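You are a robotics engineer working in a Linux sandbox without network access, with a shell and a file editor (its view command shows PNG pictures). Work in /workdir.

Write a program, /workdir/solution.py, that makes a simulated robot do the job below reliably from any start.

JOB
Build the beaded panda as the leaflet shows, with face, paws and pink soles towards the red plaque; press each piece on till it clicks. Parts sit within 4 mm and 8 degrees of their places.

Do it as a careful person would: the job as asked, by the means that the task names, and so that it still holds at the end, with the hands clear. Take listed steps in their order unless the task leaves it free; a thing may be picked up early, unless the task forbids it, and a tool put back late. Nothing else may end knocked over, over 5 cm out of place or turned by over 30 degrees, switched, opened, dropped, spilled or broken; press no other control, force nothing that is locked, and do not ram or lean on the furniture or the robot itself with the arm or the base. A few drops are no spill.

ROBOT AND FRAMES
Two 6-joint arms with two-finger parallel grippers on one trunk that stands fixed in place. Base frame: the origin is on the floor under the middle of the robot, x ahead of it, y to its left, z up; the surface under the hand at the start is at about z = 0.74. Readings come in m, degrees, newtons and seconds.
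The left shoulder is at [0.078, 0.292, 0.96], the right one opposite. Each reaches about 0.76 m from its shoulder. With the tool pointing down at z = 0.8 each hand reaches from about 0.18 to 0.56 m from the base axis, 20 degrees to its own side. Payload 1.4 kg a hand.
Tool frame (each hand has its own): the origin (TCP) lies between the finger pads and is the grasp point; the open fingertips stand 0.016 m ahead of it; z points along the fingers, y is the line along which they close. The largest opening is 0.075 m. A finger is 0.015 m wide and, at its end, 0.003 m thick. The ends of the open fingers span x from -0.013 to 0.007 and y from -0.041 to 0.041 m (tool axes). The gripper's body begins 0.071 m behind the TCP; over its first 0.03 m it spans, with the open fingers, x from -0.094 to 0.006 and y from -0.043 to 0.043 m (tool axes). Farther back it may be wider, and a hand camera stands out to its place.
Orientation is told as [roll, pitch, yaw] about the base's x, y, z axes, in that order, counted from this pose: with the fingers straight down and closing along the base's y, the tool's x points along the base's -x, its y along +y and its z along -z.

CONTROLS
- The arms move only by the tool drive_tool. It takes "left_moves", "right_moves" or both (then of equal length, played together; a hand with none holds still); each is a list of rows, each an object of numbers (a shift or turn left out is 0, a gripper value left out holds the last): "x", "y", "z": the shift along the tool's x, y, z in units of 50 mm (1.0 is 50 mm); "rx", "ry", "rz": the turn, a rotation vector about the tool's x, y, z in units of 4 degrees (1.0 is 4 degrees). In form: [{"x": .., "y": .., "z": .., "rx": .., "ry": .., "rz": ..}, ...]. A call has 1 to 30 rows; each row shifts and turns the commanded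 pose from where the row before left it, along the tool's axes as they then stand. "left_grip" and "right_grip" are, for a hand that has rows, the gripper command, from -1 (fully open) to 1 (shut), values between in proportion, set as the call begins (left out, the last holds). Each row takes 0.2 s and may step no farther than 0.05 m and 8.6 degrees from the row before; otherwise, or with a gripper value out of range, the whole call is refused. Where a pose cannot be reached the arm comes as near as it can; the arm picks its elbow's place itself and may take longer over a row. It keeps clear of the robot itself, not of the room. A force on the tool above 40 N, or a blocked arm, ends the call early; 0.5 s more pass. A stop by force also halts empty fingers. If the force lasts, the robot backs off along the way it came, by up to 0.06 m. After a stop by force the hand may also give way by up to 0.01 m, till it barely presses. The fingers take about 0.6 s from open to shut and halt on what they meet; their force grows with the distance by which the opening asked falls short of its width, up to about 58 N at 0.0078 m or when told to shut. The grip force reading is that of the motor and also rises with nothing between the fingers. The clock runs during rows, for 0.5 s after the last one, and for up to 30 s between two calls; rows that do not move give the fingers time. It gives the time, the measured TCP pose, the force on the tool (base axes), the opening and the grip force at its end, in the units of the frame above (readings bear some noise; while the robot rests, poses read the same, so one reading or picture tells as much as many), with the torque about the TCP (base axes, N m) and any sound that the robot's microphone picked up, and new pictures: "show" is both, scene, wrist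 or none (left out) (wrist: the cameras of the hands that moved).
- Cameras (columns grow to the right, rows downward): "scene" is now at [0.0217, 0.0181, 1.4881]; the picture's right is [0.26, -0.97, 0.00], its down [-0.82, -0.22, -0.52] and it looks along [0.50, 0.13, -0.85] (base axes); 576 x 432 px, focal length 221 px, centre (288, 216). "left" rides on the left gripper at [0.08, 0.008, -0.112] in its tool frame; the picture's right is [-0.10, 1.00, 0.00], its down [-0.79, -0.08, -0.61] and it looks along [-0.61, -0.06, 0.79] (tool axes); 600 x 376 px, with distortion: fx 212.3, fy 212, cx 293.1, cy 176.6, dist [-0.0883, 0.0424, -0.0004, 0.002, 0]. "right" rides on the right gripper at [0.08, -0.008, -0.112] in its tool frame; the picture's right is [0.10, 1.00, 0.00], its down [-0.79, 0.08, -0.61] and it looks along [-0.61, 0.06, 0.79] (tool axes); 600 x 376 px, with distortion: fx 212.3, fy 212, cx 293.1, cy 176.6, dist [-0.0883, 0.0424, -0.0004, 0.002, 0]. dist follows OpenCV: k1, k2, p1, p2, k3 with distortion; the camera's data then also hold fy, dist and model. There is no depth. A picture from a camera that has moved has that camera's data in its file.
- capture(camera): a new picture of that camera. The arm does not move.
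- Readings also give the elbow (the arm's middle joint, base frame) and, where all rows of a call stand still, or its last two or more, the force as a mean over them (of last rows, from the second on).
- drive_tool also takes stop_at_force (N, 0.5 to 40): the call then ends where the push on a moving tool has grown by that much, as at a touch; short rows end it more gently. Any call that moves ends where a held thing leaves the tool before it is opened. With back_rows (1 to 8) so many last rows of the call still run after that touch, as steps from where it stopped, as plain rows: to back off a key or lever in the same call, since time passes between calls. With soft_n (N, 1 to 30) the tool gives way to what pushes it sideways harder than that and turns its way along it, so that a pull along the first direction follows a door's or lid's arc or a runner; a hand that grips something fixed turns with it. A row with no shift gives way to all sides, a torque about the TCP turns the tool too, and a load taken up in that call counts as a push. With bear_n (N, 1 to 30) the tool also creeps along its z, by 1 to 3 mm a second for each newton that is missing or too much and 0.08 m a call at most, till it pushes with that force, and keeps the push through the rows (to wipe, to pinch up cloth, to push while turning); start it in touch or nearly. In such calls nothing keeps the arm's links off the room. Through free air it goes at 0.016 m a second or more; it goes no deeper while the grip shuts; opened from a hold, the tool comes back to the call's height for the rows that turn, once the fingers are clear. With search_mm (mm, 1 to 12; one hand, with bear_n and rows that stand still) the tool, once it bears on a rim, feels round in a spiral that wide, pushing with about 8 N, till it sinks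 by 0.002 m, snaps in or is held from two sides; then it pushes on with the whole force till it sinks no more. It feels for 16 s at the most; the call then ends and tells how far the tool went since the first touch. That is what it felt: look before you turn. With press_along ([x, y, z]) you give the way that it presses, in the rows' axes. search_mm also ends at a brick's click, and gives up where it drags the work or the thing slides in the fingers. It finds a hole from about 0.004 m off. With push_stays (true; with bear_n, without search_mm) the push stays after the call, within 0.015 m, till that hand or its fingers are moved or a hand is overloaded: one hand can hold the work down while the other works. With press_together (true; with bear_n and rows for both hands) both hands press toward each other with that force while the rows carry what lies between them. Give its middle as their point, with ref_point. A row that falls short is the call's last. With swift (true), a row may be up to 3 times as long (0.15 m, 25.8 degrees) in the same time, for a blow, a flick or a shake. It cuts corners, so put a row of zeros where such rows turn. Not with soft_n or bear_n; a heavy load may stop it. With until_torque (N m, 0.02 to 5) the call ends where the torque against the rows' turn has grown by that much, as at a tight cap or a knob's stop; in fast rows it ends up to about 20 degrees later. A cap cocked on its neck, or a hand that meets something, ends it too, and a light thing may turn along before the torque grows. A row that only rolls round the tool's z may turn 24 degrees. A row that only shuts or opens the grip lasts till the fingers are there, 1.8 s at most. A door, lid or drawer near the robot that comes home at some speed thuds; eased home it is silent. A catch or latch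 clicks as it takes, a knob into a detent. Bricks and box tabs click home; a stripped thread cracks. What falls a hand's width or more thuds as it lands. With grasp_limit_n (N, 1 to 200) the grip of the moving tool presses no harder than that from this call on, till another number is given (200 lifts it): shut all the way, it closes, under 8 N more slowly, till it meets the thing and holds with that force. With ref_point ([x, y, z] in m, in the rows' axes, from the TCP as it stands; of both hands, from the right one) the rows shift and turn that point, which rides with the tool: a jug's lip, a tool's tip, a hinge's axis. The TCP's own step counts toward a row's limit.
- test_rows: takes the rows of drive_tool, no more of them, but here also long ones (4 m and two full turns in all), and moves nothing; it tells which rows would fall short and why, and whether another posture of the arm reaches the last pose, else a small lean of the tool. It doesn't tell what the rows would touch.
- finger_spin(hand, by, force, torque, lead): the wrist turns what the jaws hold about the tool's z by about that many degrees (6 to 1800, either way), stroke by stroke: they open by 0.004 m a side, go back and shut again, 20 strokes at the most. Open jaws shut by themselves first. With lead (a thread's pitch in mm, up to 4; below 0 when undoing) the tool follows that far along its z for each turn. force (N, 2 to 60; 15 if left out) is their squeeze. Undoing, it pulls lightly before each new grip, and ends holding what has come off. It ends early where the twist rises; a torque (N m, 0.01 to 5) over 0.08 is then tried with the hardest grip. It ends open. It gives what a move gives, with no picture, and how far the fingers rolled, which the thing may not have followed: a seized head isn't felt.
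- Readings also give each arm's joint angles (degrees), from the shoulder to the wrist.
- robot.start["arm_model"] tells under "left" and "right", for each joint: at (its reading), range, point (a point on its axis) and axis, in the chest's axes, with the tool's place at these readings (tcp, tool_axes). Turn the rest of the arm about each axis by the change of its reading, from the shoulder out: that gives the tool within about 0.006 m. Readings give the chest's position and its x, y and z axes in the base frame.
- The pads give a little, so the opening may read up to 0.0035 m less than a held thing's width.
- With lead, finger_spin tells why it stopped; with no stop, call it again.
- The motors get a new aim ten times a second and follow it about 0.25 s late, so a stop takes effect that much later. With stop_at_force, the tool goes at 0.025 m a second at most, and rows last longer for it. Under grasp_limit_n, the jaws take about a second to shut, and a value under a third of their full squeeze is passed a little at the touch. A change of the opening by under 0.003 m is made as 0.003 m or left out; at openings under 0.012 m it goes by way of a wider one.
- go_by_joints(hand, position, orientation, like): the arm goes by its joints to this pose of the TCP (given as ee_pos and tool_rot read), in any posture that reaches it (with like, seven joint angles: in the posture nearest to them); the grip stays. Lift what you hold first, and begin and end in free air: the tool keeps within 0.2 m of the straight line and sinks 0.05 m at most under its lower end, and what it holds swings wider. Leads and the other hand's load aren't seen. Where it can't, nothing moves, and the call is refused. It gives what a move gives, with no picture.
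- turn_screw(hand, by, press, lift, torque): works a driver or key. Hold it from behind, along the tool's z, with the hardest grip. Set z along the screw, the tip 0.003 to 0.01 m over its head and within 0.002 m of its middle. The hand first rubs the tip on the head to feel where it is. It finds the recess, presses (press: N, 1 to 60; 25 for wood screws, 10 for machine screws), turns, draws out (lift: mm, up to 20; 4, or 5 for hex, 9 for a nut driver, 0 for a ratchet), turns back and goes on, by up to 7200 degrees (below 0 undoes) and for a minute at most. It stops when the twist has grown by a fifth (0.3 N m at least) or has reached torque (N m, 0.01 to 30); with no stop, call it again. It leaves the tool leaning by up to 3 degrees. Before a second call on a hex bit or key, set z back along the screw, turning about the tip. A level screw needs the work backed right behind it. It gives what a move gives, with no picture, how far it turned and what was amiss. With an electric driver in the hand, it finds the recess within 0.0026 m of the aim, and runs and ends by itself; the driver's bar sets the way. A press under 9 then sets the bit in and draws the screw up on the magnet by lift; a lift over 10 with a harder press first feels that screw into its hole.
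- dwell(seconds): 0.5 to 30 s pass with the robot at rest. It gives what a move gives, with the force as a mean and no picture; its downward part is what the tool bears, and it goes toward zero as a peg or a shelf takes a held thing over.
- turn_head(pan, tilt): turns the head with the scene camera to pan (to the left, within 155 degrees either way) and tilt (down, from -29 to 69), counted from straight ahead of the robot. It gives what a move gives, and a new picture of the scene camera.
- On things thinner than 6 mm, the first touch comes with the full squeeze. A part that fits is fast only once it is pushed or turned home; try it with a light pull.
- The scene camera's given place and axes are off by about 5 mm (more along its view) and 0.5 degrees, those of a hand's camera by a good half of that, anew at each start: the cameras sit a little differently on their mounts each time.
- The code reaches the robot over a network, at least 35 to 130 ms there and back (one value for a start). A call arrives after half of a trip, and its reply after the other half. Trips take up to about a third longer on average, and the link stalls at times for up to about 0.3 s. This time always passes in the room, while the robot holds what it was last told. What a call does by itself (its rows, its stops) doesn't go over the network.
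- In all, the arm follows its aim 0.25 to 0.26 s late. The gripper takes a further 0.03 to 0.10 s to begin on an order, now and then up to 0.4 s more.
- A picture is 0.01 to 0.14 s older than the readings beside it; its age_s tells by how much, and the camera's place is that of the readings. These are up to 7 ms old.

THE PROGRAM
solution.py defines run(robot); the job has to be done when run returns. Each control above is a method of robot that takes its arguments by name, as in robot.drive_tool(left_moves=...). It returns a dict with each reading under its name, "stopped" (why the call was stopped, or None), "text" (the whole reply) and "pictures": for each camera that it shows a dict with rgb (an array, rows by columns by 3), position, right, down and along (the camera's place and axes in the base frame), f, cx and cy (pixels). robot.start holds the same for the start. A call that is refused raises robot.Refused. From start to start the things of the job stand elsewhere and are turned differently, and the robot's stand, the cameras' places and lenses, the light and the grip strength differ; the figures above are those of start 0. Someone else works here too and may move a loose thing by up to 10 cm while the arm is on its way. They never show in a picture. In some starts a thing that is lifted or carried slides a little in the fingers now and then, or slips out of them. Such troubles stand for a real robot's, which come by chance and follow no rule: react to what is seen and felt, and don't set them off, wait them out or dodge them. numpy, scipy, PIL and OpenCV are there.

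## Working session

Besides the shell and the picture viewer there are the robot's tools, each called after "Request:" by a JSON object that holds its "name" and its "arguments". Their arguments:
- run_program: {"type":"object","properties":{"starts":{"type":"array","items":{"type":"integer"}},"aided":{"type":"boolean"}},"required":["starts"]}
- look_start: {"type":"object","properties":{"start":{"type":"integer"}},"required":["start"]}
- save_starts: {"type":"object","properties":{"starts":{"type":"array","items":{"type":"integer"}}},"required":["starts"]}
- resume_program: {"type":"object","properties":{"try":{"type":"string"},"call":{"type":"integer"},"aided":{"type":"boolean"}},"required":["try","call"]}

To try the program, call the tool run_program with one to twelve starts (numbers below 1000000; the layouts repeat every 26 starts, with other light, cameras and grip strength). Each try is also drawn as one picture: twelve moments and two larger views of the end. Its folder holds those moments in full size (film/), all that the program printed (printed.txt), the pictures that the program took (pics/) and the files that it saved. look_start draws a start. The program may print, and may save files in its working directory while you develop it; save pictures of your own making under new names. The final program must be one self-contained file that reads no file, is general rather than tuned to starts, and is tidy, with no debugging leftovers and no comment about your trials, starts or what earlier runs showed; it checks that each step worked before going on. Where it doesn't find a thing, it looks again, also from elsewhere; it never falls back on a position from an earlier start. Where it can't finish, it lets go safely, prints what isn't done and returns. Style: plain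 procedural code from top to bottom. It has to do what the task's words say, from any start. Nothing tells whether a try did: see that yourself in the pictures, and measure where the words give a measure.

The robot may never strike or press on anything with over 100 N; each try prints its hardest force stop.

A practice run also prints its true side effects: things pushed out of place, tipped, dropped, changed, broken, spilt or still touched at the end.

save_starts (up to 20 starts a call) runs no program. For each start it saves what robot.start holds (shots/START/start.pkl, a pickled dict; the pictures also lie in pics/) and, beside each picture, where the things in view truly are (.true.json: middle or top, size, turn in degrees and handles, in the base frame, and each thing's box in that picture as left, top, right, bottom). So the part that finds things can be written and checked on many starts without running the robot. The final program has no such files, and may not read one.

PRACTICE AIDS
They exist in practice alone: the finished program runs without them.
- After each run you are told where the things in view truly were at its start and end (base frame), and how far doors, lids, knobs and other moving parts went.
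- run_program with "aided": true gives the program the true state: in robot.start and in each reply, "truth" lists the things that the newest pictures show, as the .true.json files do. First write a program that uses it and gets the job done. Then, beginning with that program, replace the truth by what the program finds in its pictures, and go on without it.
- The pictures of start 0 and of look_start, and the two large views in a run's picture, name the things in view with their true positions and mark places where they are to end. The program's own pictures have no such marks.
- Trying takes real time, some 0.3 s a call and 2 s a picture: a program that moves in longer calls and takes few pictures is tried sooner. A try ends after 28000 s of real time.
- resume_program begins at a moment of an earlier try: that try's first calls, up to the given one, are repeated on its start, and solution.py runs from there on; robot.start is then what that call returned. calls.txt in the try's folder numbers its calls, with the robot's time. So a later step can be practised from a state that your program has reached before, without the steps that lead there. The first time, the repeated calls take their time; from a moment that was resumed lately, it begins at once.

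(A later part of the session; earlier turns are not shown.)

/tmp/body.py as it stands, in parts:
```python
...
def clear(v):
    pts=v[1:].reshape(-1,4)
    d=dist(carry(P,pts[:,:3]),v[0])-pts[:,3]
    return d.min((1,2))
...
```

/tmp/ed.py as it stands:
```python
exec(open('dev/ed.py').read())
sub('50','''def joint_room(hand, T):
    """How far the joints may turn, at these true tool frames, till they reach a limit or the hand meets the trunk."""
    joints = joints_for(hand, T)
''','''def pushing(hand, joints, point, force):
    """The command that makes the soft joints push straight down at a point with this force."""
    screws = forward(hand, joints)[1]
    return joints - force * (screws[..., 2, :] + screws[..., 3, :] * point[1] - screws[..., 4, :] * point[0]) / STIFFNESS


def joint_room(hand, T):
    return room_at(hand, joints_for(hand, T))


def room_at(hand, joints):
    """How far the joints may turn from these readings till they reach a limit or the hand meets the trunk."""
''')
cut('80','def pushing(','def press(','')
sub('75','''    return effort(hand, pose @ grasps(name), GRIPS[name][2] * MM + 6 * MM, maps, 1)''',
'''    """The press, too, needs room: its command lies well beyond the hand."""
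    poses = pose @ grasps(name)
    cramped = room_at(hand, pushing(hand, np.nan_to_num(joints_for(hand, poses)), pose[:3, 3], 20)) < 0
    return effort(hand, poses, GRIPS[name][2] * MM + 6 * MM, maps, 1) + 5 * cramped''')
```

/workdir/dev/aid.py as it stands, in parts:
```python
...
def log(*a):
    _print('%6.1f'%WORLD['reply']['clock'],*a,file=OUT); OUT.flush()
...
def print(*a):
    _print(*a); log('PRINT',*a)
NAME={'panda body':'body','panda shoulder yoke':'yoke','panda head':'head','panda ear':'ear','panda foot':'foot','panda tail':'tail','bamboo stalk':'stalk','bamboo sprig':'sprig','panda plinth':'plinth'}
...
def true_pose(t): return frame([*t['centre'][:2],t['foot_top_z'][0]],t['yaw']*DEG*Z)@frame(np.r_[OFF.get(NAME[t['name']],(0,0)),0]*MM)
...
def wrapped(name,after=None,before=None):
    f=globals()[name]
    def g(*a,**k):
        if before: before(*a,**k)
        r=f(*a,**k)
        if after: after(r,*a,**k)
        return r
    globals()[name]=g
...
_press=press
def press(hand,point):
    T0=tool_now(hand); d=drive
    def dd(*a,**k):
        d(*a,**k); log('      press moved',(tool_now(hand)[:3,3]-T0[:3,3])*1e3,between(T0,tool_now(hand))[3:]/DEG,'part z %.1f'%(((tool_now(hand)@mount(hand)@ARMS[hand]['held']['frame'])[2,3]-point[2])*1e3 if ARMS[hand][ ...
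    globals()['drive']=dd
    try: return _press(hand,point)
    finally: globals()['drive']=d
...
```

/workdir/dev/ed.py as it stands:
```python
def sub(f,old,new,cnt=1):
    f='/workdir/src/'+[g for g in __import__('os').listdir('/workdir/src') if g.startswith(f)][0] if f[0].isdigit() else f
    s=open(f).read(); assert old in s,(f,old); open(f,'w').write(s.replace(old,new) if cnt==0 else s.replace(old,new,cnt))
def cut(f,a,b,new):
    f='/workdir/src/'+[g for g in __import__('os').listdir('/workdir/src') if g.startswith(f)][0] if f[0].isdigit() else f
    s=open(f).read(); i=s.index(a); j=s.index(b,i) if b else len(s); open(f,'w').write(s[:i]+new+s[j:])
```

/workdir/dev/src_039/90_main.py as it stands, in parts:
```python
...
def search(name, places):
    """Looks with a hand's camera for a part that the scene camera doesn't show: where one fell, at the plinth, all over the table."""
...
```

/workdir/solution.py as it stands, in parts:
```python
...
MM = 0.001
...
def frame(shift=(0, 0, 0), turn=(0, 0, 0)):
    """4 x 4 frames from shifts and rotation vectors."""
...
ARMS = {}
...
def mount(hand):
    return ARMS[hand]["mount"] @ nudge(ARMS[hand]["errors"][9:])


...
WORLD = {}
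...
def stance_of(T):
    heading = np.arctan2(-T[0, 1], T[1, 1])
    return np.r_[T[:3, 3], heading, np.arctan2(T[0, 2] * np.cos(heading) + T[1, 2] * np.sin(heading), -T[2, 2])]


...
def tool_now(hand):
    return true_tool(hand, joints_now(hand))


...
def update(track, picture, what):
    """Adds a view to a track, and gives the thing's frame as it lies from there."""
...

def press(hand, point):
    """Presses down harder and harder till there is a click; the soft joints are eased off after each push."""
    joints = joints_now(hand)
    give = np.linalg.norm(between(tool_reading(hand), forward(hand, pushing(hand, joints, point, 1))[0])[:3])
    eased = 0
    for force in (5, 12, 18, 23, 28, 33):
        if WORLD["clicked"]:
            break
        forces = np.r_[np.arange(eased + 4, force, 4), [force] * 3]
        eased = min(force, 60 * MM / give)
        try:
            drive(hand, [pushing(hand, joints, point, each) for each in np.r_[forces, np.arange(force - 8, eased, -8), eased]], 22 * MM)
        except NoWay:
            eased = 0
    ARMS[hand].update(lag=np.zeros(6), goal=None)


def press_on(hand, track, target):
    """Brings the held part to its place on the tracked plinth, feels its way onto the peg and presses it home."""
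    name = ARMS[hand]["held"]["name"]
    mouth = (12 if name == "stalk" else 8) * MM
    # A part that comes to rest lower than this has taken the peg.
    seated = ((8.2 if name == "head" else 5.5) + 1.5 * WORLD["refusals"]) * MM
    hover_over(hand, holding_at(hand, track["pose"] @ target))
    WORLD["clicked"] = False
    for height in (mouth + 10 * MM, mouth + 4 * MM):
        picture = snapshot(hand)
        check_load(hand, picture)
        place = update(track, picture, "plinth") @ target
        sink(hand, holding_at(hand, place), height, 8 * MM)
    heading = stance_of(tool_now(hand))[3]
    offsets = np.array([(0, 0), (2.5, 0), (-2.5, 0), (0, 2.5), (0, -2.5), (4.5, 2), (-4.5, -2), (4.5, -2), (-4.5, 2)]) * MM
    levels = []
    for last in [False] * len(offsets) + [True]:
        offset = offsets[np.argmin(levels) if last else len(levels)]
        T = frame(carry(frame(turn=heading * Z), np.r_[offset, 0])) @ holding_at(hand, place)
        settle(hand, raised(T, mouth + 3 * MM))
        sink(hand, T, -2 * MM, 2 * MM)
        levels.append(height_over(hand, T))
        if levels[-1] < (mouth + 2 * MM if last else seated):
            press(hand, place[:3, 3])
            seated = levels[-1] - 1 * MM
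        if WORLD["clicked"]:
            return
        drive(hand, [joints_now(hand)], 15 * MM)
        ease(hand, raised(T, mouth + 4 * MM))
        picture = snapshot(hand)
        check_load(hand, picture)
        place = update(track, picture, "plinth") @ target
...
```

View /tmp/a.png

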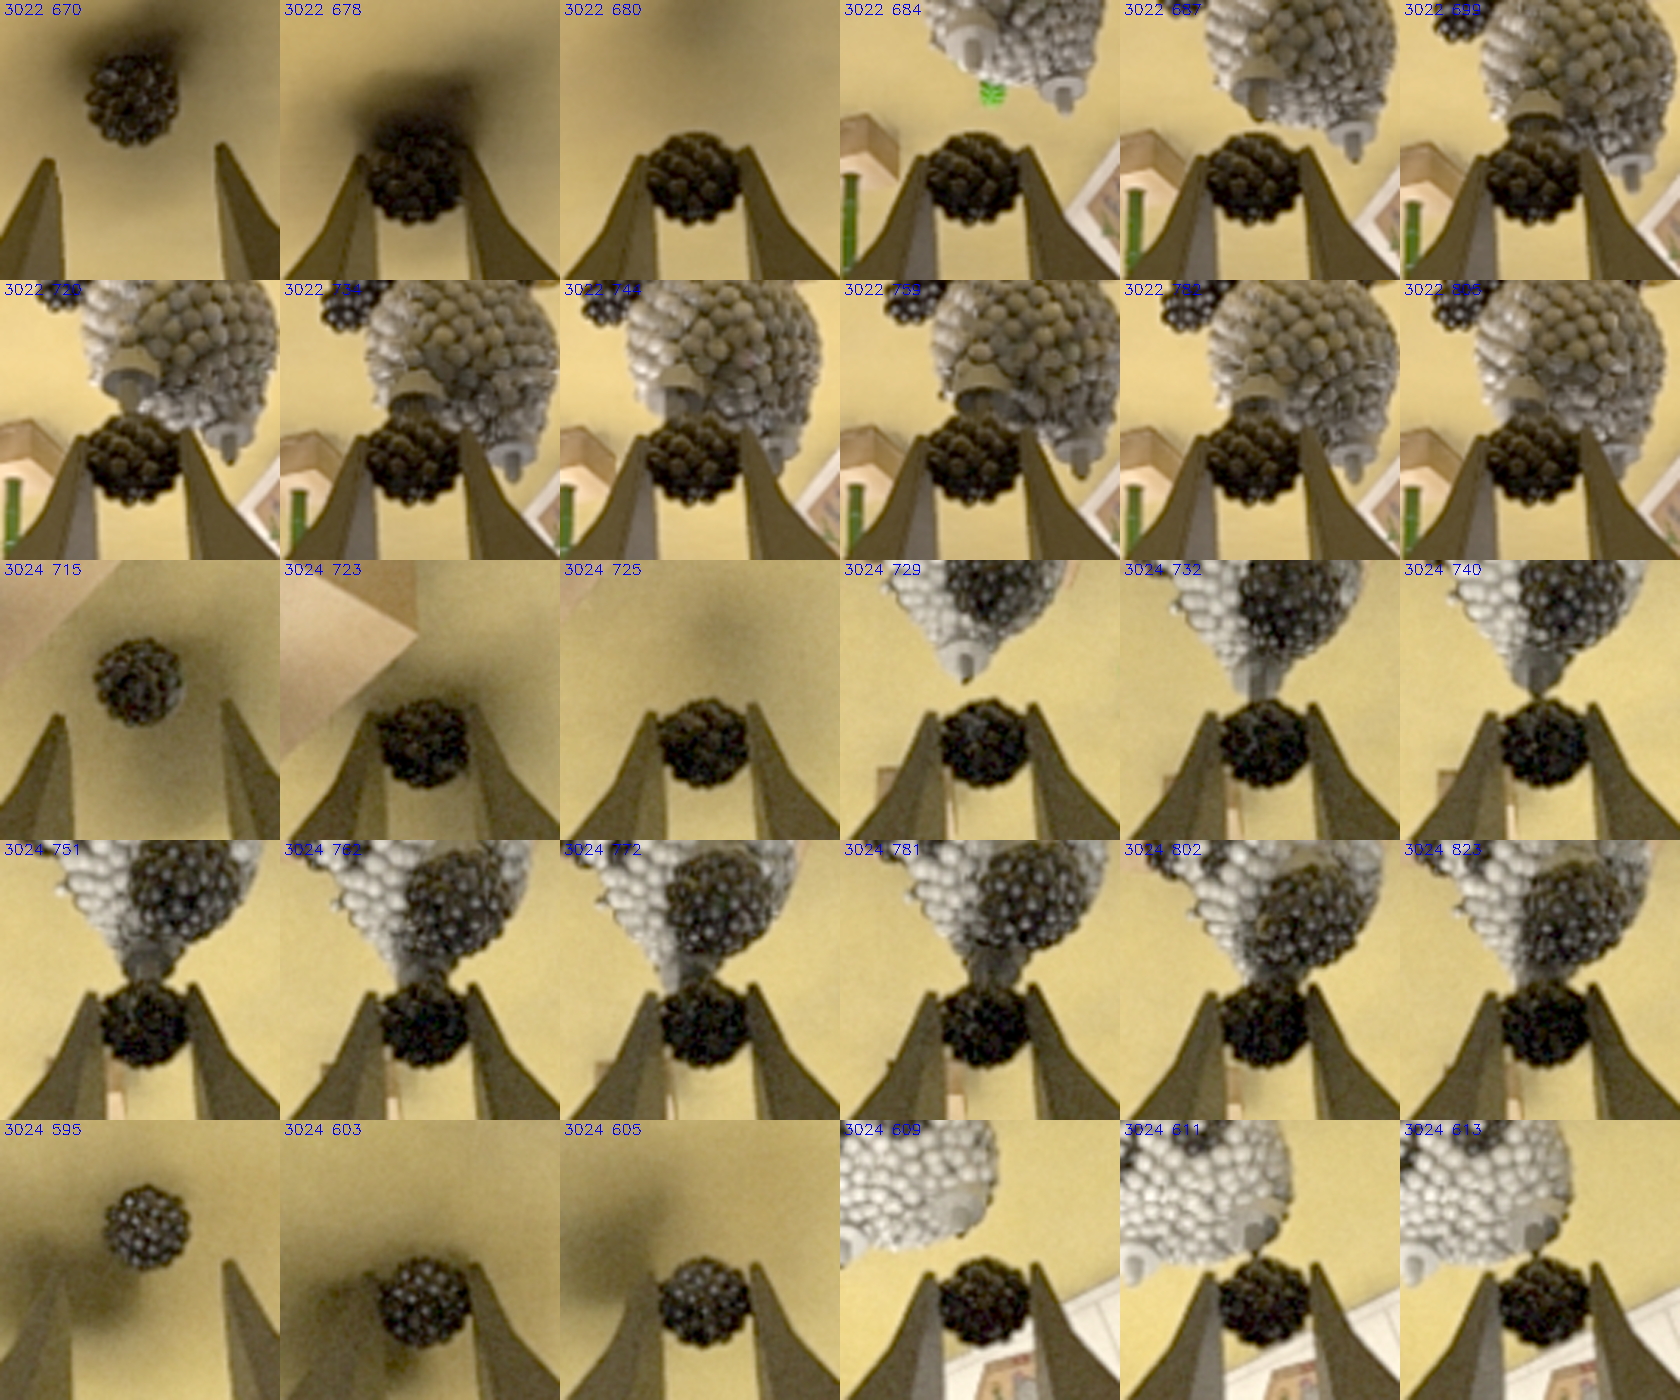

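```bash
cd /workdir; cat > /tmp/st.py <<'EOF'
import re,glob,collections,numpy as np
S=collections.defaultdict(list)
for f in sorted(glob.glob('/workdir/runs/03[01348]_start*/out.txt')):
    name=None;feels=[];pushes=[]
    for l in open(f):
        m=re.search(r' plan (\w+) (\w+) \S+ .*grasp (\[.*?\])',l)
        if m: name=m.group(1); g=m.group(2)+m.group(3); feels=[];pushes=[]
        m=re.search(r'sink to -2.0 \w+ off \[(.*?)\]',l)
        if m: feels.append(float(m.group(1).split()[2])); pushes=[]
        m=re.search(r'press moved \[(.*?)\] \[(.*?)\]',l)
        if m: v=np.array(m.group(1).split(),float); r=np.array(m.group(2).split(),float); pushes.append((round(np.hypot(*v[:2]),1),v[2],r[2]))
        if 'PRESSED' in l or 'not go on' in l or 'blocked' in l and 'PRINT' in l: S[name].append((f.split('/')[3],g,list(feels),list(pushes),'PRESSED' in l))
for n,L in S.items():
    print(n,len(L),'feels',sorted(collections.Counter(len(x[2]) for x in L if x[4]).items()),'pushes',sorted(collections.Counter(len(x[3]) for x in L if x[4]).items()),'fails',sum(not x[4] for x in L))
    pre=[p for x in L if x[4] for p in x[3][:-1]]
    if pre: print('    before click: side',np.percentile([p[0] for p in pre],[50,95,100]),'down',np.percentile([p[1] for p in pre],[50,5,0]),'level',np.percentile([x[2][-1] for x in L if x[4] and x[2]],[0,5,50,95,100]))
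for x in S['ear']:
    if len(x[2])>1 or not x[4] or len(x[3])>3: print(x[0],x[1],x[2],[(float(a),float(b)) for a,b,c in x[3]],x[4])
print()
for x in S['yoke']:
    if len(x[3])>3 or not x[4]: print(x[0],x[1],x[2],[(float(a),float(b),float(c)) for a,b,c in x[3]],x[4])
EOF
python /tmp/st.py; cat src/20_shapes.py | sed -n 1,75p
```

```text
body 46 feels [(1, 33), (3, 8), (4, 3), (5, 1), (10, 1)] pushes [(3, 12), (4, 33), (5, 1)] fails 0
    before click: side [1.5  3.07 5.5 ] down [-1.9  -5.06 -7.  ] level [-2.   -0.55  1.1   4.35  5.3 ]
foot 91 feels [(1, 64), (2, 8), (3, 4), (4, 1), (8, 1), (10, 2)] pushes [(0, 1), (2, 4), (3, 69), (4, 5), (5, 1)] fails 11
    before click: side [1.6 3.6 4.6] down [-1.3 -5.9 -8.4] level [-9.000e-01 -5.000e-03  1.300e+00  5.305e+00  8.800e+00]
tail 41 feels [(1, 25), (2, 4), (3, 7), (4, 2)] pushes [(2, 6), (3, 32)] fails 3
    before click: side [1.3   2.555 4.   ] down [-0.9 -3.1 -3.7] level [-1.7    0.87   2.     3.675  4.4  ]
yoke 44 feels [(1, 29), (2, 3), (3, 4), (4, 2), (5, 1), (7, 1), (10, 2)] pushes [(3, 9), (4, 32), (5, 1)] fails 2
    before click: side [1.45  3.415 5.   ] down [-1.8   -3.815 -5.3  ] level [1.    1.105 2.2   4.655 5.1  ]
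head 43 feels [(1, 32), (2, 3), (3, 2), (4, 1), (10, 2)] pushes [(3, 2), (4, 38)] fails 3
    before click: side [1.3   3.715 4.7  ] down [-3.15 -6.33 -7.2 ] level [5.3   5.595 7.2   8.105 9.1  ]
ear 76 feels [(1, 62), (2, 7), (3, 5), (5, 1), (6, 1)] pushes [(2, 2), (3, 74)] fails 0
    before click: side [1.6  3.31 5.7 ] down [-1.3 -3.4 -6.2] level [0.4   0.875 2.45  4.525 5.5  ]
stalk 34 feels [(1, 19), (2, 9), (3, 3), (4, 1), (5, 1), (10, 1)] pushes [(2, 3), (3, 31)] fails 0
    before click: side [1.2  3.26 3.6 ] down [-1.5 -3.7 -4.1] level [-2.4   -1.37   0.55   2.505  3.8  ]
sprig 40 feels [(1, 35), (2, 3), (5, 1)] pushes [(2, 1), (3, 16), (4, 21), (5, 1)] fails 1
    before click: side [1.6   3.205 5.5  ] down [-2.   -6.51 -7.6 ] level [-1.1  -0.82  1.2   3.9   5.3 ]
standing 6 feels [(1, 4), (2, 1), (3, 1)] pushes [(3, 6)] fails 0
    before click: side [1.3   2.805 3.3  ] down [-1.45 -3.29 -3.4 ] level [0.    0.1   1.8   3.175 3.5  ]
030_start46 left[90. 20.] [8.6, 10.2, 3.6] [(0.8, -0.3), (1.6, -1.0), (3.2, -2.5)] True
033_start50 left[-0. 20.] [11.5, 9.6, 5.0] [(2.9, -0.6), (4.9, -3.1), (5.4, -4.5)] True
033_start50 left[-0. 20.] [8.8, 9.6, 3.9] [(2.4, -1.3), (4.3, -4.1), (4.1, -4.4)] True
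033_start56 left[-150.   40.] [9.3, 9.6, 2.4] [(2.5, -0.6), (3.7, -2.5), (3.7, -3.3)] True
033_start58 left[ 0. 10.] [8.0, 1.0] [(0.8, -0.9), (1.8, -3.0), (2.8, -5.0)] True
034_start60 left[-45.  20.] [6.4, 0.6] [(1.1, -0.6), (2.3, -2.8), (3.1, -5.2)] True
034_start62 left[-45.  20.] [9.8, 10.2, 4.5] [(0.9, -0.4), (3.2, -2.0), (2.5, -3.0)] True
034_start63 left[-75.  40.] [8.6, 1.9] [(1.4, -0.2), (1.9, -2.7), (2.2, -3.6)] True
034_start66 right[30. 30.] [6.7, 1.8] [(1.3, -0.6), (2.7, -2.7), (2.9, -3.5)] True
034_start67 left[-0. 10.] [6.4, 3.1] [(1.2, -1.1), (2.3, -3.4), (2.3, -5.0)] True
034_start68 right[15. 30.] [9.6, 8.4, 8.0, 9.2, 2.6] [(1.4, -0.5), (1.9, -2.0), (2.3, -3.1)] True
038_start72 left[-90.  10.] [12.4, 12.4, 12.2, 12.5, 5.9, 5.5] [(1.2, 0.4), (1.2, -1.3)] True
038_start73 left[-30.  30.] [6.4, 2.0] [(1.9, -0.6), (1.4, -2.2), (1.8, -2.9)] True
038_start74 left[-59.7  30. ] [8.5, 1.3] [(1.1, -0.1), (2.5, -1.8), (2.8, -3.5)] True

030_start39 left[90. 40.] [9.0, 9.3, 7.8, 9.4, 9.0, 9.3, 8.8, 9.7, 7.5] [] False
030_start41 left[90. 10.] [3.4] [(0.9, -1.2, 0.1), (2.0, -2.9, 0.2), (2.4, -3.7, 0.2), (2.2, -4.7, 0.1)] True
030_start42 left[-90.  20.] [8.7, 9.4, 9.5, 8.6, 8.7, 9.1, 8.2, 9.0, 7.1] [] False
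030_start42 left[-90.  20.] [1.9] [(1.7, -0.5, -0.0), (2.4, -1.9, -0.2), (3.3, -2.2, -0.3), (3.5, -3.5, -0.4)] True
030_start46 left[ 90. -20.] [9.5, 10.5, 7.3, 10.5, 10.5, 9.6, 5.1] [(2.1, -0.8, 0.0), (2.9, -1.8, -0.0), (3.3, -2.3, -0.0), (3.1, -3.1, -0.0)] True
030_start47 left[-90.  20.] [7.4, 1.1] [(0.5, -0.4, 0.1), (1.7, -2.2, -0.1), (2.3, -2.6, -0.2), (2.0, -3.4, -0.1)] True
030_start48 left[-90.  20.] [8.8, 6.4, 9.2, 1.1] [(1.9, -0.3, 0.6), (2.7, -1.5, 0.6), (3.3, -2.0, 0.3), (3.4, -2.9, 0.3)] True
030_start49 left[90. 10.] [2.0] [(1.3, -0.4, 0.1), (1.6, -2.0, -0.0), (2.8, -2.9, 0.2), (2.7, -3.9, 0.1)] True
031_start11 right[ 3.4 30. ] [2.2] [(0.6, -0.6, -0.2), (1.7, -1.7, -0.3), (2.0, -1.5, -0.1), (1.6, -2.8, -0.2)] True
031_start2 left[-77.5  20. ] [1.8] [(0.5, -0.8, 0.0), (1.8, -2.7, 0.1), (2.4, -2.5, 0.2), (1.9, -4.2, 0.1)] True
031_start8 left[-18.1  10. ] [3.0] [(0.9, -0.6, 0.1), (1.4, -2.6, 0.1), (2.3, -3.6, 0.1), (1.6, -4.6, 0.1)] True
033_start38 left[-105.7   20. ] [8.2, 8.8, 4.7] [(1.6, -2.3, 0.3), (3.4, -4.8, 0.3), (3.7, -5.0, 0.1), (3.2, -5.9, -0.1)] True
033_start40 left[-43.8  10. ] [1.9] [(0.7, -0.7, 0.1), (1.3, -2.0, 0.1), (1.7, -2.2, 0.2), (1.9, -3.7, 0.2)] True
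033_start50 left[-119.6   20. ] [2.8] [(3.5, -1.3, 0.2), (5.0, -3.6, 0.3), (4.5, -3.5, 0.4), (4.8, -4.6, 0.3)] True
033_start51 right[89. 40.] [4.9] [(1.0, -3.6, 0.2), (2.0, -5.1, 0.5), (1.3, -5.3, 0.6), (1.1, -7.1, 0.9)] True
033_start52 left[-29.9  20. ] [2.2] [(0.6, 0.0, -0.3), (1.3, -1.0, -0.5), (2.6, -1.8, -0.5), (2.8, -2.5, -0.5)] True
033_start53 right[15.5 40. ] [6.8, 9.4, 7.3, 9.8, 6.0, 7.9, 8.9, 8.8, 10.4, 2.9] [(1.3, -1.6, -0.1), (1.6, -3.9, 0.3), (2.0, -3.8, 0.3), (3.0, -4.6, 0.7)] True
033_start54 left[-43.5  10. ] [6.5, 9.7, 9.8, 9.0, 8.7, 9.2, 8.5, 8.0, 8.3, 1.9] [(0.6, -0.6, -0.1), (1.4, -2.6, -0.2), (2.0, -3.2, -0.4), (1.4, -3.9, -0.5)] True
033_start55 left[-89.2  20. ] [1.6] [(1.4, 0.2, 0.1), (3.0, -1.7, 0.0), (4.2, -2.6, -0.1), (3.6, -3.3, -0.0)] True
033_start56 right[-2. 30.] [2.2] [(2.2, -0.9, 0.3), (2.9, -2.6, 0.6), (2.2, -2.4, 0.4), (3.2, -3.9, 0.7)] True
033_start58 left[-142.9    0. ] [2.1] [(1.0, -1.2, -0.3), (0.9, -3.4, -0.4), (1.5, -4.1, -0.4), (1.3, -5.6, -0.3)] True
033_start59 left[-145.4   20. ] [1.6] [(0.5, -0.2, -0.0), (1.3, -1.3, -0.2), (1.4, -1.2, -0.1), (1.9, -2.7, -0.2)] True
034_start60 left[-114.7   20. ] [1.2] [(1.3, -0.4, 0.1), (2.6, -2.4, 0.1), (2.6, -2.3, 0.1), (2.8, -2.1, 0.1), (2.7, -3.7, 0.1)] True
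034_start62 left[-128.8   20. ] [2.3] [(0.7, -0.3, 0.1), (1.4, -1.5, 0.1), (1.7, -1.7, 0.2), (1.1, -2.5, 0.1)] True
034_start63 right[18.4 30. ] [6.7, 9.2, 2.4] [(1.7, -0.4, -0.2), (1.3, -1.7, 0.1), (1.4, -1.2, 0.1), (2.1, -2.5, -0.1)] True
034_start64 left[-142.2   10. ] [2.7] [(0.9, -0.2, 0.1), (1.8, -2.0, -0.1), (2.7, -2.6, -0.1), (2.7, -3.6, -0.1)] True
034_start66 left[30.6 10. ] [1.9] [(0.6, -1.0, -0.0), (0.7, -2.2, 0.0), (0.7, -2.6, -0.1), (1.5, -4.0, 0.0)] True
034_start67 left[45.3 10. ] [2.2] [(0.8, -0.6, 0.2), (1.6, -2.6, 0.2), (3.0, -2.7, 0.4), (1.7, -4.1, 0.1)] True
034_start68 left[74.8 20. ] [2.1] [(0.9, -0.5, -0.0), (2.0, -1.9, 0.1), (2.9, -2.5, -0.0), (2.7, -3.5, -0.1)] True
034_start69 left[-111.6   20. ] [6.4, 1.9] [(0.9, 0.0, 0.1), (1.3, -1.3, -0.0), (1.9, -2.2, 0.0), (2.3, -3.0, -0.2)] True
034_start71 left[12.4 10. ] [2.1] [(0.4, 0.1, 0.1), (0.6, -0.3, 0.2), (1.0, -0.4, 0.2), (1.6, -1.2, 0.3)] True
038_start72 left[ 20.7 -20. ] [3.8] [(1.2, -0.5, 0.0), (1.6, -1.3, 0.2), (1.4, -2.1, 0.2), (1.8, -2.9, 0.3)] True
038_start73 left[-46.2  20. ] [6.1, 2.2] [(0.7, -1.0, 0.0), (1.3, -2.5, -0.3), (1.3, -3.0, -0.2), (1.8, -4.0, -0.1)] True
038_start74 right[86.5 20. ] [9.3, 9.3, 3.4] [(1.0, -0.7, -0.0), (2.0, -2.5, 0.0), (1.0, -2.4, 0.2), (1.0, -3.4, 0.1)] True
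038_start75 left[11.4 10. ] [2.1] [(1.7, -0.8, -0.2), (1.1, -2.6, -0.2), (1.0, -3.4, -0.5), (1.3, -4.5, -0.7)] True


# ---------------------------------------------------------------- shapes
# A shape is a list of convex pieces, each (corner points, colour). Sizes are written in mm.
# A part's frame lies in the mouth of its hole, z up, with its front towards -y.

def ball(centre, radii, colour, floor=0, ceiling=1000, turn=(0, 0, 0), count=260):
    k = np.arange(count) + 0.5
    z = 1 - 2 * k / count
    rim = np.sqrt(1 - z * z)
    points = carry(frame(centre, np.array(turn) * DEG), np.c_[rim * np.cos(2.4 * k), rim * np.sin(2.4 * k), z] * radii)
    points[:, 2] = points[:, 2].clip(floor, ceiling)
    return points * MM, colour


def drum(x, y, radius, bottom, top, colour):
    angle, z = combos(np.arange(24) * 15 * DEG, [bottom, top]).T
    return np.c_[x + radius * np.cos(angle), y + radius * np.sin(angle), z] * MM, colour


def block(length, width, height, colour, edge=2):
    corners = combos([edge - length / 2, length / 2 - edge], [edge - width / 2, width / 2 - edge], [edge, height - edge])
    return np.vstack([ball(corner, edge, colour, count=60)[0] for corner in corners]), colour


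def moved(T, shape):
    return [(carry(T, points), colour) for points, colour in shape]


def patch(centre, radii, azimuth, elevation, size):
    """Points of a round patch on an ellipsoid, and their normals; the angles are counted from the front."""
    ways = unit(ball((0, 0, 0), 1, "", -1, count=1500)[0])
    ways = ways[ways @ carry(frame(turn=azimuth * DEG * Z) @ frame(turn=-elevation * DEG * X), -Y) > np.cos(size * DEG)]
    return (centre + ways * radii) * MM, unit(ways / radii)


def seat(x, radius, bottom, top, colour):
    return [drum(x, 0, radius, bottom, top, colour), drum(x, 0, 2.3, top, top + 8, colour)]


PLINTH = [block(140, 120, 22, "wood"), drum(50, -13, 9.5, 22, 34, "brass")]
LEAF = [ball((0, -19, 4.5), (4.7, 10.3, 2.6), "green", turn=(-8, 0, 0), count=120)]
SHAPES = {
    "plinth": PLINTH,
    "holder": [block(50, 50, 30, "wood", 1)],
    "body": [ball((0, 0, 24.5), (27.4, 27.4, 27.5), "white", 0, 50)] + seat(0, 12, 48, 50, "white"),
    "foot": [ball((0, 0, 9.4), (11.3, 14.2, 12.4), "soled")],
    "tail": [ball((0, 0, 9), (9.55, 9.55, 9.2), "white")],
    "yoke": [ball((0, 0, 7.5), (24.9, 20.6, 11.3), "black", 0, 19)] + seat(0, 11, 17, 19, "black")
            + [ball((side * 19.1, -20.5, 9.3), (8.7, 17.3, 10.8), "black", turn=(-8, 0, 0)) for side in (1, -1)],
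    "head": [ball((0, 0, 20.7), (26.9, 23.7, 21.8), "white"), ball((0, -22.5, 14.5), (6, 4.5, 4), "white", count=60)]
            + seat(17, 7.6, 26, 42, "white") + seat(-17, 7.6, 26, 42, "white"),
    "ear": [ball((0, 0, 7.1), (10.7, 10.7, 10.6), "black")],
    "stalk": [drum(0, 0, 5.3, 0, 116, "green"), drum(0, 0, 2.3, 116, 124, "green")],
    "sprig": [ball((0, 0, 11.4), (8.1, 8.1, 14.7), "green")]
             + [piece for angle in (-30, 90, 210) for piece in moved(frame(turn=angle * DEG * Z), LEAF)],
}
# Patches of another colour tell where a part's front is.
SPOTS = {"foot": ("pink", [patch((0, 0, 9.4), (10.8, 13.7, 11.9), -2, 14, 44)]), "ear": ("pink", []),
         "head": ("dark", [patch((0, 0, 20.7), (26.4, 23.2, 21.3), side * 27.5, 17, 15) for side in (1, -1)]), "body": ("dark", [])}
PLAIN = ("pink", [])


def finger(side, opening, sections):
    """A finger as convex pieces between cross-sections (z, back, front, thickness), in the tool's frame."""
    rings = [np.array([(x, side * (opening / MM / 2 + y), z) for x in (back, front) for y in (0, thick)]) * MM
             for z, back, front, thick in sections]
    return [(np.vstack(pair), "black") for pair in zip(rings, rings[1:])]


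FINGER_LOOK = [(14.2, -5.1, 7.2, 2.3), (-12.7, -25.5, 7.6, 6.9), (-45, -44.7, 9.4, 18.1)]
FINGER_ROOT = [(-41, -44, 10, 19), (-70, -70, 10, 24)]
PALM = [(combos([-90, 11], [-50, 50], [-56, -170]) * MM, "black")]
```

```bash
cd /workdir; cat src/40_estimate.py; sed -n 930,985p runs/040_start3015/calls.txt | awk '{printf "%s:%s%s ",$1,$2,($4=="drive_tool"?"":$4)}'; grep -n go_by runs/040_start3015/calls.txt runs/040_start3021/calls.txt runs/040_start3018/calls.txt
```

```text
# ---------------------------------------------------------------- calibration and tracking
# An arm's errors are 15 numbers: six joint offsets, a shift of its base, and the shift and turn of its camera.
# A track joins the views that one hand took of one thing, and estimates the thing's frame and these errors.

ARMS = {}
PLAY = np.array([0.1, 0.05, 0.05, 0.1, 0.1, 0.1]) * DEG


def spread_of(shift, rise, lean, yaw):
    return np.diag(np.square([shift * MM, shift * MM, rise * MM, lean * DEG, lean * DEG, yaw * DEG]))


def first_errors(hand):
    """What is known of an arm's errors beforehand: its base is set so that the tool is about right over the table."""
    T, screws = forward(hand, backward(hand, frame((0.35, 0.7 * SHOULDER[hand][1], 0.85), np.pi * Y)))
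    mix = np.eye(15)
    mix[6:9, :6] = -(adjoint(frame(-T[:3, 3])) @ screws)[:3]
    size = np.r_[np.array([0.7, 0.7, 0.7, 4, 1, 1]) * DEG, np.array([8, 8, 5, 2, 2, 2.5]) * MM, [0.3 * DEG] * 3]
    return {"errors": np.zeros(15), "spread": mix @ np.diag(size ** 2) @ mix.T}


def sag(joints):
    """How far the shoulder and the wrist give under the arm's weight."""
    shoulder, wrist = 0.65 * (np.sin(joints[..., 1]) - 0.7), -0.7 * np.sin(joints[..., 1:4].sum(-1))
    return np.stack([shoulder, wrist], -1) @ np.eye(6)[[1, 3]] * DEG


def true_tool(hand, joints):
    errors = ARMS[hand]["errors"]
    return frame(errors[6:9]) @ forward(hand, joints + errors[:6] + sag(joints))[0]


def joints_for(hand, T):
    """The joint readings at which the tool truly has these frames."""
    errors = ARMS[hand]["errors"]
    joints = backward(hand, frame(-errors[6:9]) @ T) - errors[:6]
    return joints - sag(joints - sag(joints))


def mount(hand):
    return ARMS[hand]["mount"] @ nudge(ARMS[hand]["errors"][9:])


def new_track(hand, shape, pose, spread, spots=PLAIN):
    arm = ARMS[hand]
    prior = np.zeros((21, 21))
    prior[:15, :15], prior[15:, 15:] = arm["spread"], spread
    return {"hand": hand, "shape": shape, "spots": spots, "views": [], "first": (arm["errors"], pose, np.linalg.inv(prior)),
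            "errors": arm["errors"], "pose": pose, "spread": prior}


def expect(track, joints):
    """The tracked thing's frame in the camera's axes, how it changes with the unknowns, and its scatter."""
    errors = track["errors"]
    T, screws = forward(track["hand"], joints + errors[:6] + sag(joints))
    base = frame(errors[6:9])
    camera = base @ T @ ARMS[track["hand"]]["mount"] @ nudge(errors[9:])
    moves = np.c_[adjoint(base) @ screws, np.eye(6)[:, :3], adjoint(camera)]
    change = np.c_[-adjoint(np.linalg.inv(track["pose"])) @ moves, np.eye(6)]
    scatter = (change[:, :6] * PLAY ** 2) @ change[:, :6].T + spread_of(0.15, 0.15, 0.03, 0.03)
    return np.linalg.inv(camera) @ track["pose"], change, scatter


def solve(track):
    """Fits the thing's frame and the arm's errors to all views; a view that disagrees with the rest counts less."""
    first_errors_, first_pose, trust = track["first"]
    for turn in range(5):
        known = trust.copy()
        pull = -trust @ np.r_[track["errors"] - first_errors_, between(first_pose, track["pose"])]
        for view in track["views"]:
            T, change, scatter = expect(track, view["joints"])
            whiten = np.linalg.inv(np.linalg.cholesky(np.eye(6) + view["rows"] @ scatter @ view["rows"].T))
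            rows = whiten @ view["rows"] @ change
            misses = whiten @ (view["values"] - view["rows"] @ between(view["frame"], T))
            view["strain"] = misses @ misses
            weight = 1 / (1 + view["strain"] / 25) if turn > 1 else 1
            known += weight * rows.T @ rows
            pull += weight * rows.T @ misses
        step = np.linalg.solve(known, pull)
        track["errors"], track["pose"] = track["errors"] + step[:15], track["pose"] @ nudge(step[15:])
    track["spread"] = np.linalg.inv(known)


def observe(track, picture, found=None):
    """Fits the tracked thing in a picture, from where the track expects it or from a frame where it was found."""
    T, change, scatter = expect(track, picture["joints"])
    spread = 2 * (change @ track["spread"] @ change.T + scatter)
    if found is not None:
        T, spread = np.linalg.inv(picture["camera"]) @ found, spread_of(2, 2, 0, 5) + np.diag(np.diag(spread) * [0, 0, 1, 1, 1, 0])
    hiding = moved(np.linalg.inv(mount(track["hand"])), gripper(picture["opening"]) + picture["load"])
    return dict(fit_view(picture, track["shape"], T, spread, hiding, track["spots"]), joints=picture["joints"])


def anchored(track, view):
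    """The thing's frame for moves near the pose of this view, which cancels what the arm's model misses there."""
    T, _, scatter = expect(track, view["joints"])
    rows, misses = view["rows"], view["values"] - view["rows"] @ between(view["frame"], T)
    step = scatter @ rows.T @ np.linalg.solve(rows @ scatter @ rows.T + np.eye(6), misses)
    return true_tool(track["hand"], view["joints"]) @ mount(track["hand"]) @ T @ nudge(step)


def learn_mount(hand, pictures):
    """Finds from the fingers in these pictures how the camera sits on the hand."""
    arm = ARMS[hand]
    nominal, turn = np.linalg.inv(arm["mount"]), adjoint(arm["mount"])
    found = []
    for picture in pictures:
        roots = moved(nominal, fingers(picture["opening"], FINGER_ROOT) + PALM)
        view = fit_view(picture, fingers(picture["opening"]), nominal, turn @ arm["spread"][9:, 9:] @ turn.T, roots)
        if view["match"] > 0.6:
            found.append(between(arm["mount"], np.linalg.inv(view["frame"])))
    if found:
        at_tips = np.linalg.inv(turn)
        arm["errors"] = np.r_[arm["errors"][:9], np.median(found, 0)]
        arm["spread"][9:, 9:] = at_tips @ spread_of(0.4, 0.5, 0.3, 0.3) @ at_tips.T
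    return bool(found)
930:1371.5 931:1372.4 932:1373.2 933:1375.0 934:1377.3 935:1380.2 936:1384.0 937:1385.8 938:1387.5 939:1389.3 940:1389.5test_rows 941:1396.2 942:1398.5 943:1398.6capture 944:1402.3test_rows 945:1408.3 946:1409.2 947:1409.9test_rows 948:1412.4 949:1413.2 950:1414.1 951:1415.1test_rows 952:1421.8 953:1422.8 954:1423.6 955:1424.2test_rows 956:1426.9 957:1427.7 958:1428.4test_rows 959:1432.7 960:1433.5 961:1434.5 962:1435.2test_rows 963:1438.5 964:1439.3 965:1440.4 966:1441.5 967:1442.5 968:1443.6 969:1444.4 970:1445.6 971:1446.6 972:1447.4 973:1448.2 974:1449.1 975:1449.9 976:1451.6 977:1452.5 978:1455.1 979:1455.9go_by_joints 980:1456.1test_rows 981:1462.7 982:1462.9capture 983:1465.7test_rows 984:1471.6 985:1472.6 runs/040_start3015/calls.txt:1:1 1.0 s go_by_joints
runs/040_start3015/calls.txt:2:2 2.7 s go_by_joints
runs/040_start3015/calls.txt:511:511 762.4 s go_by_joints
runs/040_start3015/calls.txt:828:828 1196.0 s go_by_joints
runs/040_start3015/calls.txt:979:979 1455.9 s go_by_joints
runs/040_start3021/calls.txt:1:1 1.7 s go_by_joints
runs/040_start3021/calls.txt:2:2 3.2 s go_by_joints
runs/040_start3021/calls.txt:270:270 416.9 s go_by_joints
runs/040_start3018/calls.txt:1:1 1.5 s go_by_joints
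runs/040_start3018/calls.txt:2:2 2.5 s go_by_joints
runs/040_start3018/calls.txt:675:675 992.6 s go_by_joints
```

```bash
cd /workdir; python - <<'EOF'
exec(open('dev/ed.py').read())
sub('80','''def press(hand, point):''','''def press(hand, point, limit):''')
sub('80','''        if WORLD["clicked"]:
            break
        forces''','''        if WORLD["clicked"] or force > limit:
            break
        forces''')
sub('80','''    # A part that comes to rest lower than this has taken the peg.
    seated = ((8.2 if name == "head" else 5.5) + 1.5 * WORLD["refusals"]) * MM
''','''    # A part that comes to rest lower than this has taken the peg. An ear that is pressed hard, or beside its peg, levers the head off.
    seated = ((8.2 if name == "head" else 5.5) + 1.5 * min(WORLD["refusals"], 1 if name == "ear" else 3)) * MM
    limit = 23 if name == "ear" else 33 if WORLD["refusals"] else 28
''')
sub('80','''        if levels[-1] < (mouth + 2 * MM if last else seated):
            press(hand, place[:3, 3])''','''        if levels[-1] < (mouth + 2 * MM if last and name != "ear" else seated):
            press(hand, place[:3, 3], limit)''')
EOF
sed -i 's/^def press(hand,point):/def press(hand,point,limit):/; s/return _press(hand,point)/return _press(hand,point,limit)/' dev/aid.py
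cat > dev/e10.py <<'EOF'

# true offset of the held part from its peg at each picture of a press; stop after the ears or the first refusal of an ear
CUR={}
_po=press_on
def press_on(hand,track,target):
    CUR.update(hand=hand,target=target)
    try: return _po(hand,track,target)
    finally: CUR.clear()
def _rel(T,tr,pic,what):
    if not CUR: return
    h=CUR['hand']; H=ARMS[h]['held']; R=frame(turn=-stance_of(tool_now(h))[3]*Z)[:3,:3]
    part=tool_now(h)@mount(h)@H['frame']; place=T@CUR['target']; t=WORLD['reply'].get('truth',[])
    B=[true_pose(x) for x in t if x['name']=='panda plinth']; C=[x for x in t if NAME.get(x['name'])==H['name']]
    s='   REL believed %s'%(R@(part[:3,3]-place[:3,3])*1e3)
    if B and C:
        c=min(C,key=lambda x:np.linalg.norm(np.array(x['centre'])-part[:3,3])); P=true_pose(c); Q=B[0]@CUR['target']
        s+=' true %s tilt %s | part err %s place err %s'%(R@(P[:3,3]-Q[:3,3])*1e3,c['tilt'],R@(P[:3,3]-part[:3,3])*1e3,R@(Q[:3,3]-place[:3,3])*1e3)
    log(s,[(x['name'][6:],x['centre'],x['yaw'],x['tilt']) for x in t if x['name'] in ('panda head','panda plinth')] if H['name']=='ear' else '')
wrapped('update',_rel)
_next=next_move
def next_move():
    if WORLD['steps'][0][0]=='stalk' or WORLD['steps'][0][0]=='ear' and WORLD['refusals'] or WORLD['reply']['clock']>1350: WORLD['moves']=99; return log('DONE')
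    _next()
def verdict(robot): log('RESULT',WORLD['steps'][0])
EOF
cat src/*.py dev/aid.py dev/e10.py > solution.py; python -c "import ast;ast.parse(open('solution.py').read())"; grep -h -A12 "plan yoke" runs/03[01348]*/out.txt | grep "load yoke" | awk '{print}' | sed -E 's/.*turn\(tool\) (\[[^]]*\]).*yaw (\S+).*/\1 \2/' | tr '\n' ';' | cut -c1-2500
```

```text
[-0.4  0.5 -0.8] 0.5;[-0.4  0.   0. ] 0.2;[ 0.3 -5.   0.9] 1.0;[0.2 0.2 1. ] 1.1;[0.2 0.4 0.9] 1.0;[0.  0.4 0.6] 0.7;[-0.1  3.3  0.5] 0.6;[0.3 0.2 0.5] 0.8;[-1.7  0.1 -2.4] 2.7;[ 0.1  0.2 -0.1] -0.3;[-0.   0.1  0. ] 0.4;[0.3 0.6 0.9] 0.9;[-0.4  0.3 -0.5] 0.4;[-0.1  0.2 -0.2] 0.1;[-0.1  0.  -0.4] -0.3;[ 0.   0.3 -0.1] -0.0;[0.1 0.6 0.7] 0.3;[ 0.1  0.2 -0.1] -1.1;[-0.1  0.1  0.3] 0.3;[0.2 0.2 0.1] 1.4;[-0.3  0.3 -0.5] 1.6;[-0.1  0.5 -0.1] 0.2;[0.2 0.3 0.8] 1.1;[0.2 0.3 0.1] -0.2;[-0.1  0.6  0.7] 1.5;[-0.   0.1 -0.3] -0.0;[-0.2  0.2 -0.5] -0.4;[2.5 0.2 4.9] 0.2;[-0.   0.5  0.2] 0.6;[-0.1  0.3 -0.3] 0.5;[ 0.1 -0.1 -0.1] 21.8;[ 1.2 -0.  -2.5] -10.4;[0.1 0.4 0.5] -0.4;[-0.2  0.2 -0.5] 0.4;[-0.1  0.4  0.4] 2.2;[-0.3  0.5 -0.4] 1.3;[0.1 0.4 0.6] 0.4;[-0.1  0.2 -0.6] -0.6;[-0.2  0.4 -0.1] -0.6;[-0.4 -0.6 -0.5] 0.5;[1.6 0.4 5.2] 0.3;[-0.   0.2 -0.1] 0.4;[0.9 0.5 1.6] 0.3;[-0.   0.4 -0.1] 1.2;[ 0.1  0.2 -0.2] -0.8;[0.2 0.3 0.1] -1.6;[-0.1  0.8  0.2] 0.3;[ 1. -0.  2.] -3.2;[-0.4  0.1 -1.2] 0.5;[ 0.   0.2 -0.5] -1.8;[ 0.2 -0.2  0. ] -0.3;[-0.1  0.4 -0.2] -0.4;[-0.4  0.4 -2.2] -4.3;[0.1 0.2 0.3] 0.7;[ 0.2 -0.   0.2] 0.9;[-2.9  0.4 -5.3] 0.6;[ 0.  -0.   0.1] -20.7;[0.  0.3 0.9] 1.0;[-0.5 -0.2 -2.1] -0.1;[0.1 0.6 0.7] 1.4;[-0.   0.4 -0.5] 0.8;[0.2 0.4 0.7] 1.0;[-0.3  0.2 -0.6] 0.3;[ 0.   0.4 -0.1] 0.5;[-0.   0.4 -0.1] 1.1;[-0.3  0.2 -0.7] -0.5;[-0.2  0.  -0.7] -0.5;[0.1 0.3 0. ] 0.9;[0.1 0.  0.4] 0.7;[-0.1  0.6 -0.4] -0.6;[ 0.2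  0.2 -0.3] -0.9;[0.1 0.3 0.1] 0.7;[0.1 0.2 0.2] 2.5;[0.1 0.5 0.2] -0.2;[ 0.1  0.4 -0.5] 0.9;
```

Request:
{"name": "run_program", "arguments": {"starts": [3022,3024,3048], "aided": true}}

```text
start 3022: the program ran to its end; ended at 1040 s after 693 calls; force stops 0; side effects: none; picture: runs/041_start3022/film.png
truly, at the start (base frame, m): panda plinth middle [0.561, 0.109, 0.757], turned -94.0 degrees; panda body middle [0.364, 0.296, 0.769], turned -135.0 degrees; panda shoulder yoke middle [0.412, 0.08, 0.753], turned 127.0 degrees; panda head middle [0.551, 0.386, 0.765], turned -74.0 degrees; panda ear middle [0.435, -0.177, 0.749], turned 156.0 degrees; panda foot middle [0.605, 0.255, 0.751], turned 100.0 degrees; panda ear middle [0.407, -0.007, 0.749], turned 31.0 degrees; panda foot middle [0.301, -0.06, 0.751], turned -7.0 degrees; panda tail middle [0.422, 0.202, 0.749], turned 145.0 degrees; bamboo stalk middle [0.47, -0.105, 0.808], turned -62.0 degrees; bamboo sprig middle [0.56, -0.017, 0.753], turned 30.0 degrees; stalk holder middle [0.47, -0.105, 0.755], turned -62.0 degrees
truly, at the end (base frame, m): panda plinth middle [0.526, 0.134, 0.757], turned -71.0 degrees; panda body middle [0.524, 0.146, 0.791], turned 155.0 degrees; panda shoulder yoke middle [0.516, 0.144, 0.826], turned -71.0 degrees; panda head middle [0.522, 0.145, 0.857], turned -72.0 degrees; panda ear middle [0.53, 0.13, 0.883], turned 117.0 degrees; panda foot middle [0.495, 0.113, 0.773], turned -71.0 degrees; panda ear middle [0.52, 0.161, 0.884], turned -40.0 degrees; panda foot middle [0.48, 0.154, 0.773], turned -71.0 degrees; panda tail middle [0.562, 0.16, 0.771], turned 89.0 degrees; bamboo stalk middle [0.47, -0.105, 0.808], turned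 -62.0 degrees; bamboo sprig middle [0.56, -0.017, 0.753], turned 30.0 degrees
Not done: stalk, sprig

start 3024: the program ran to its end; ended at 1390 s after 875 calls; force stops 0; side effects: none; picture: runs/041_start3024/film.png
truly, at the start (base frame, m): panda plinth middle [0.489, 0.223, 0.757], turned -102.0 degrees; panda body middle [0.346, 0.36, 0.769], turned -32.0 degrees; panda shoulder yoke middle [0.466, 0.05, 0.753], turned 155.0 degrees; panda head middle [0.363, 0.266, 0.765], turned 118.0 degrees; panda ear middle [0.498, -0.059, 0.749], turned -24.0 degrees; panda foot middle [0.316, 0.194, 0.751], turned 82.0 degrees; panda ear middle [0.589, 0.335, 0.749], turned 25.0 degrees; panda foot middle [0.531, 0.385, 0.751], turned -30.0 degrees; panda tail middle [0.38, 0.198, 0.749], turned 112.0 degrees; bamboo stalk middle [0.436, -0.043, 0.808], turned -90.0 degrees; bamboo sprig middle [0.58, 0.046, 0.753], turned -111.0 degrees; stalk holder middle [0.436, -0.043, 0.755], turned -90.0 degrees
truly, at the end (base frame, m): panda plinth middle [0.488, 0.223, 0.757], turned -103.0 degrees; panda body middle [0.493, 0.234, 0.791], turned 25.0 degrees; panda shoulder yoke middle [0.484, 0.236, 0.826], turned -103.0 degrees; panda head middle [0.49, 0.235, 0.857], turned -105.0 degrees; panda ear middle [0.404, 0.069, 0.749], turned -23.0 degrees; panda foot middle [0.45, 0.221, 0.773], turned -104.0 degrees; panda ear middle [0.497, 0.251, 0.883], turned -79.0 degrees; panda foot middle [0.459, 0.264, 0.773], turned -104.0 degrees; bamboo stalk middle [0.436, -0.043, 0.808], turned -90.0 degrees; bamboo sprig middle [0.58, 0.046, 0.753], turned -111.0 degrees
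no clear way for the left hand
a move fell short
a move fell short
a move fell short
a move fell short
a move fell short
stopped in row 6 (left hand): the held thing left the tool; the commanded pose is now the measured one
Not done: ear, stalk, sprig

start 3048: the program ran to its end; ended at 1084 s after 714 calls; force stops 0; side effects: none; picture: runs/041_start3048/film.png
truly, at the start (base frame, m): panda plinth middle [0.561, 0.109, 0.757], turned -94.0 degrees; panda body middle [0.364, 0.296, 0.769], turned -135.0 degrees; panda shoulder yoke middle [0.412, 0.08, 0.753], turned 127.0 degrees; panda head middle [0.551, 0.386, 0.765], turned -74.0 degrees; panda ear middle [0.435, -0.177, 0.749], turned 156.0 degrees; panda foot middle [0.605, 0.256, 0.751], turned 100.0 degrees; panda ear middle [0.407, -0.007, 0.749], turned 31.0 degrees; panda foot middle [0.301, -0.06, 0.751], turned -7.0 degrees; panda tail middle [0.422, 0.202, 0.749], turned 145.0 degrees; bamboo stalk middle [0.47, -0.105, 0.808], turned -62.0 degrees; bamboo sprig middle [0.56, -0.017, 0.753], turned 30.0 degrees; stalk holder middle [0.47, -0.105, 0.755], turned -62.0 degrees
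truly, at the end (base frame, m): panda plinth middle [0.525, 0.131, 0.757], turned -72.0 degrees; panda body middle [0.523, 0.143, 0.791], turned 153.0 degrees; panda shoulder yoke middle [0.515, 0.14, 0.826], turned -72.0 degrees; panda head middle [0.52, 0.141, 0.857], turned -73.0 degrees; panda ear middle [0.518, 0.158, 0.884], turned 115.0 degrees; panda foot middle [0.493, 0.11, 0.773], turned -72.0 degrees; panda ear middle [0.528, 0.126, 0.883], turned -42.0 degrees; panda foot middle [0.479, 0.152, 0.773], turned -76.0 degrees; panda tail middle [0.562, 0.155, 0.771], turned 163.0 degrees; bamboo stalk middle [0.471, -0.105, 0.808], turned -61.0 degrees; bamboo sprig middle [0.56, -0.017, 0.753], turned 30.0 degrees
Not done: stalk, sprig
```

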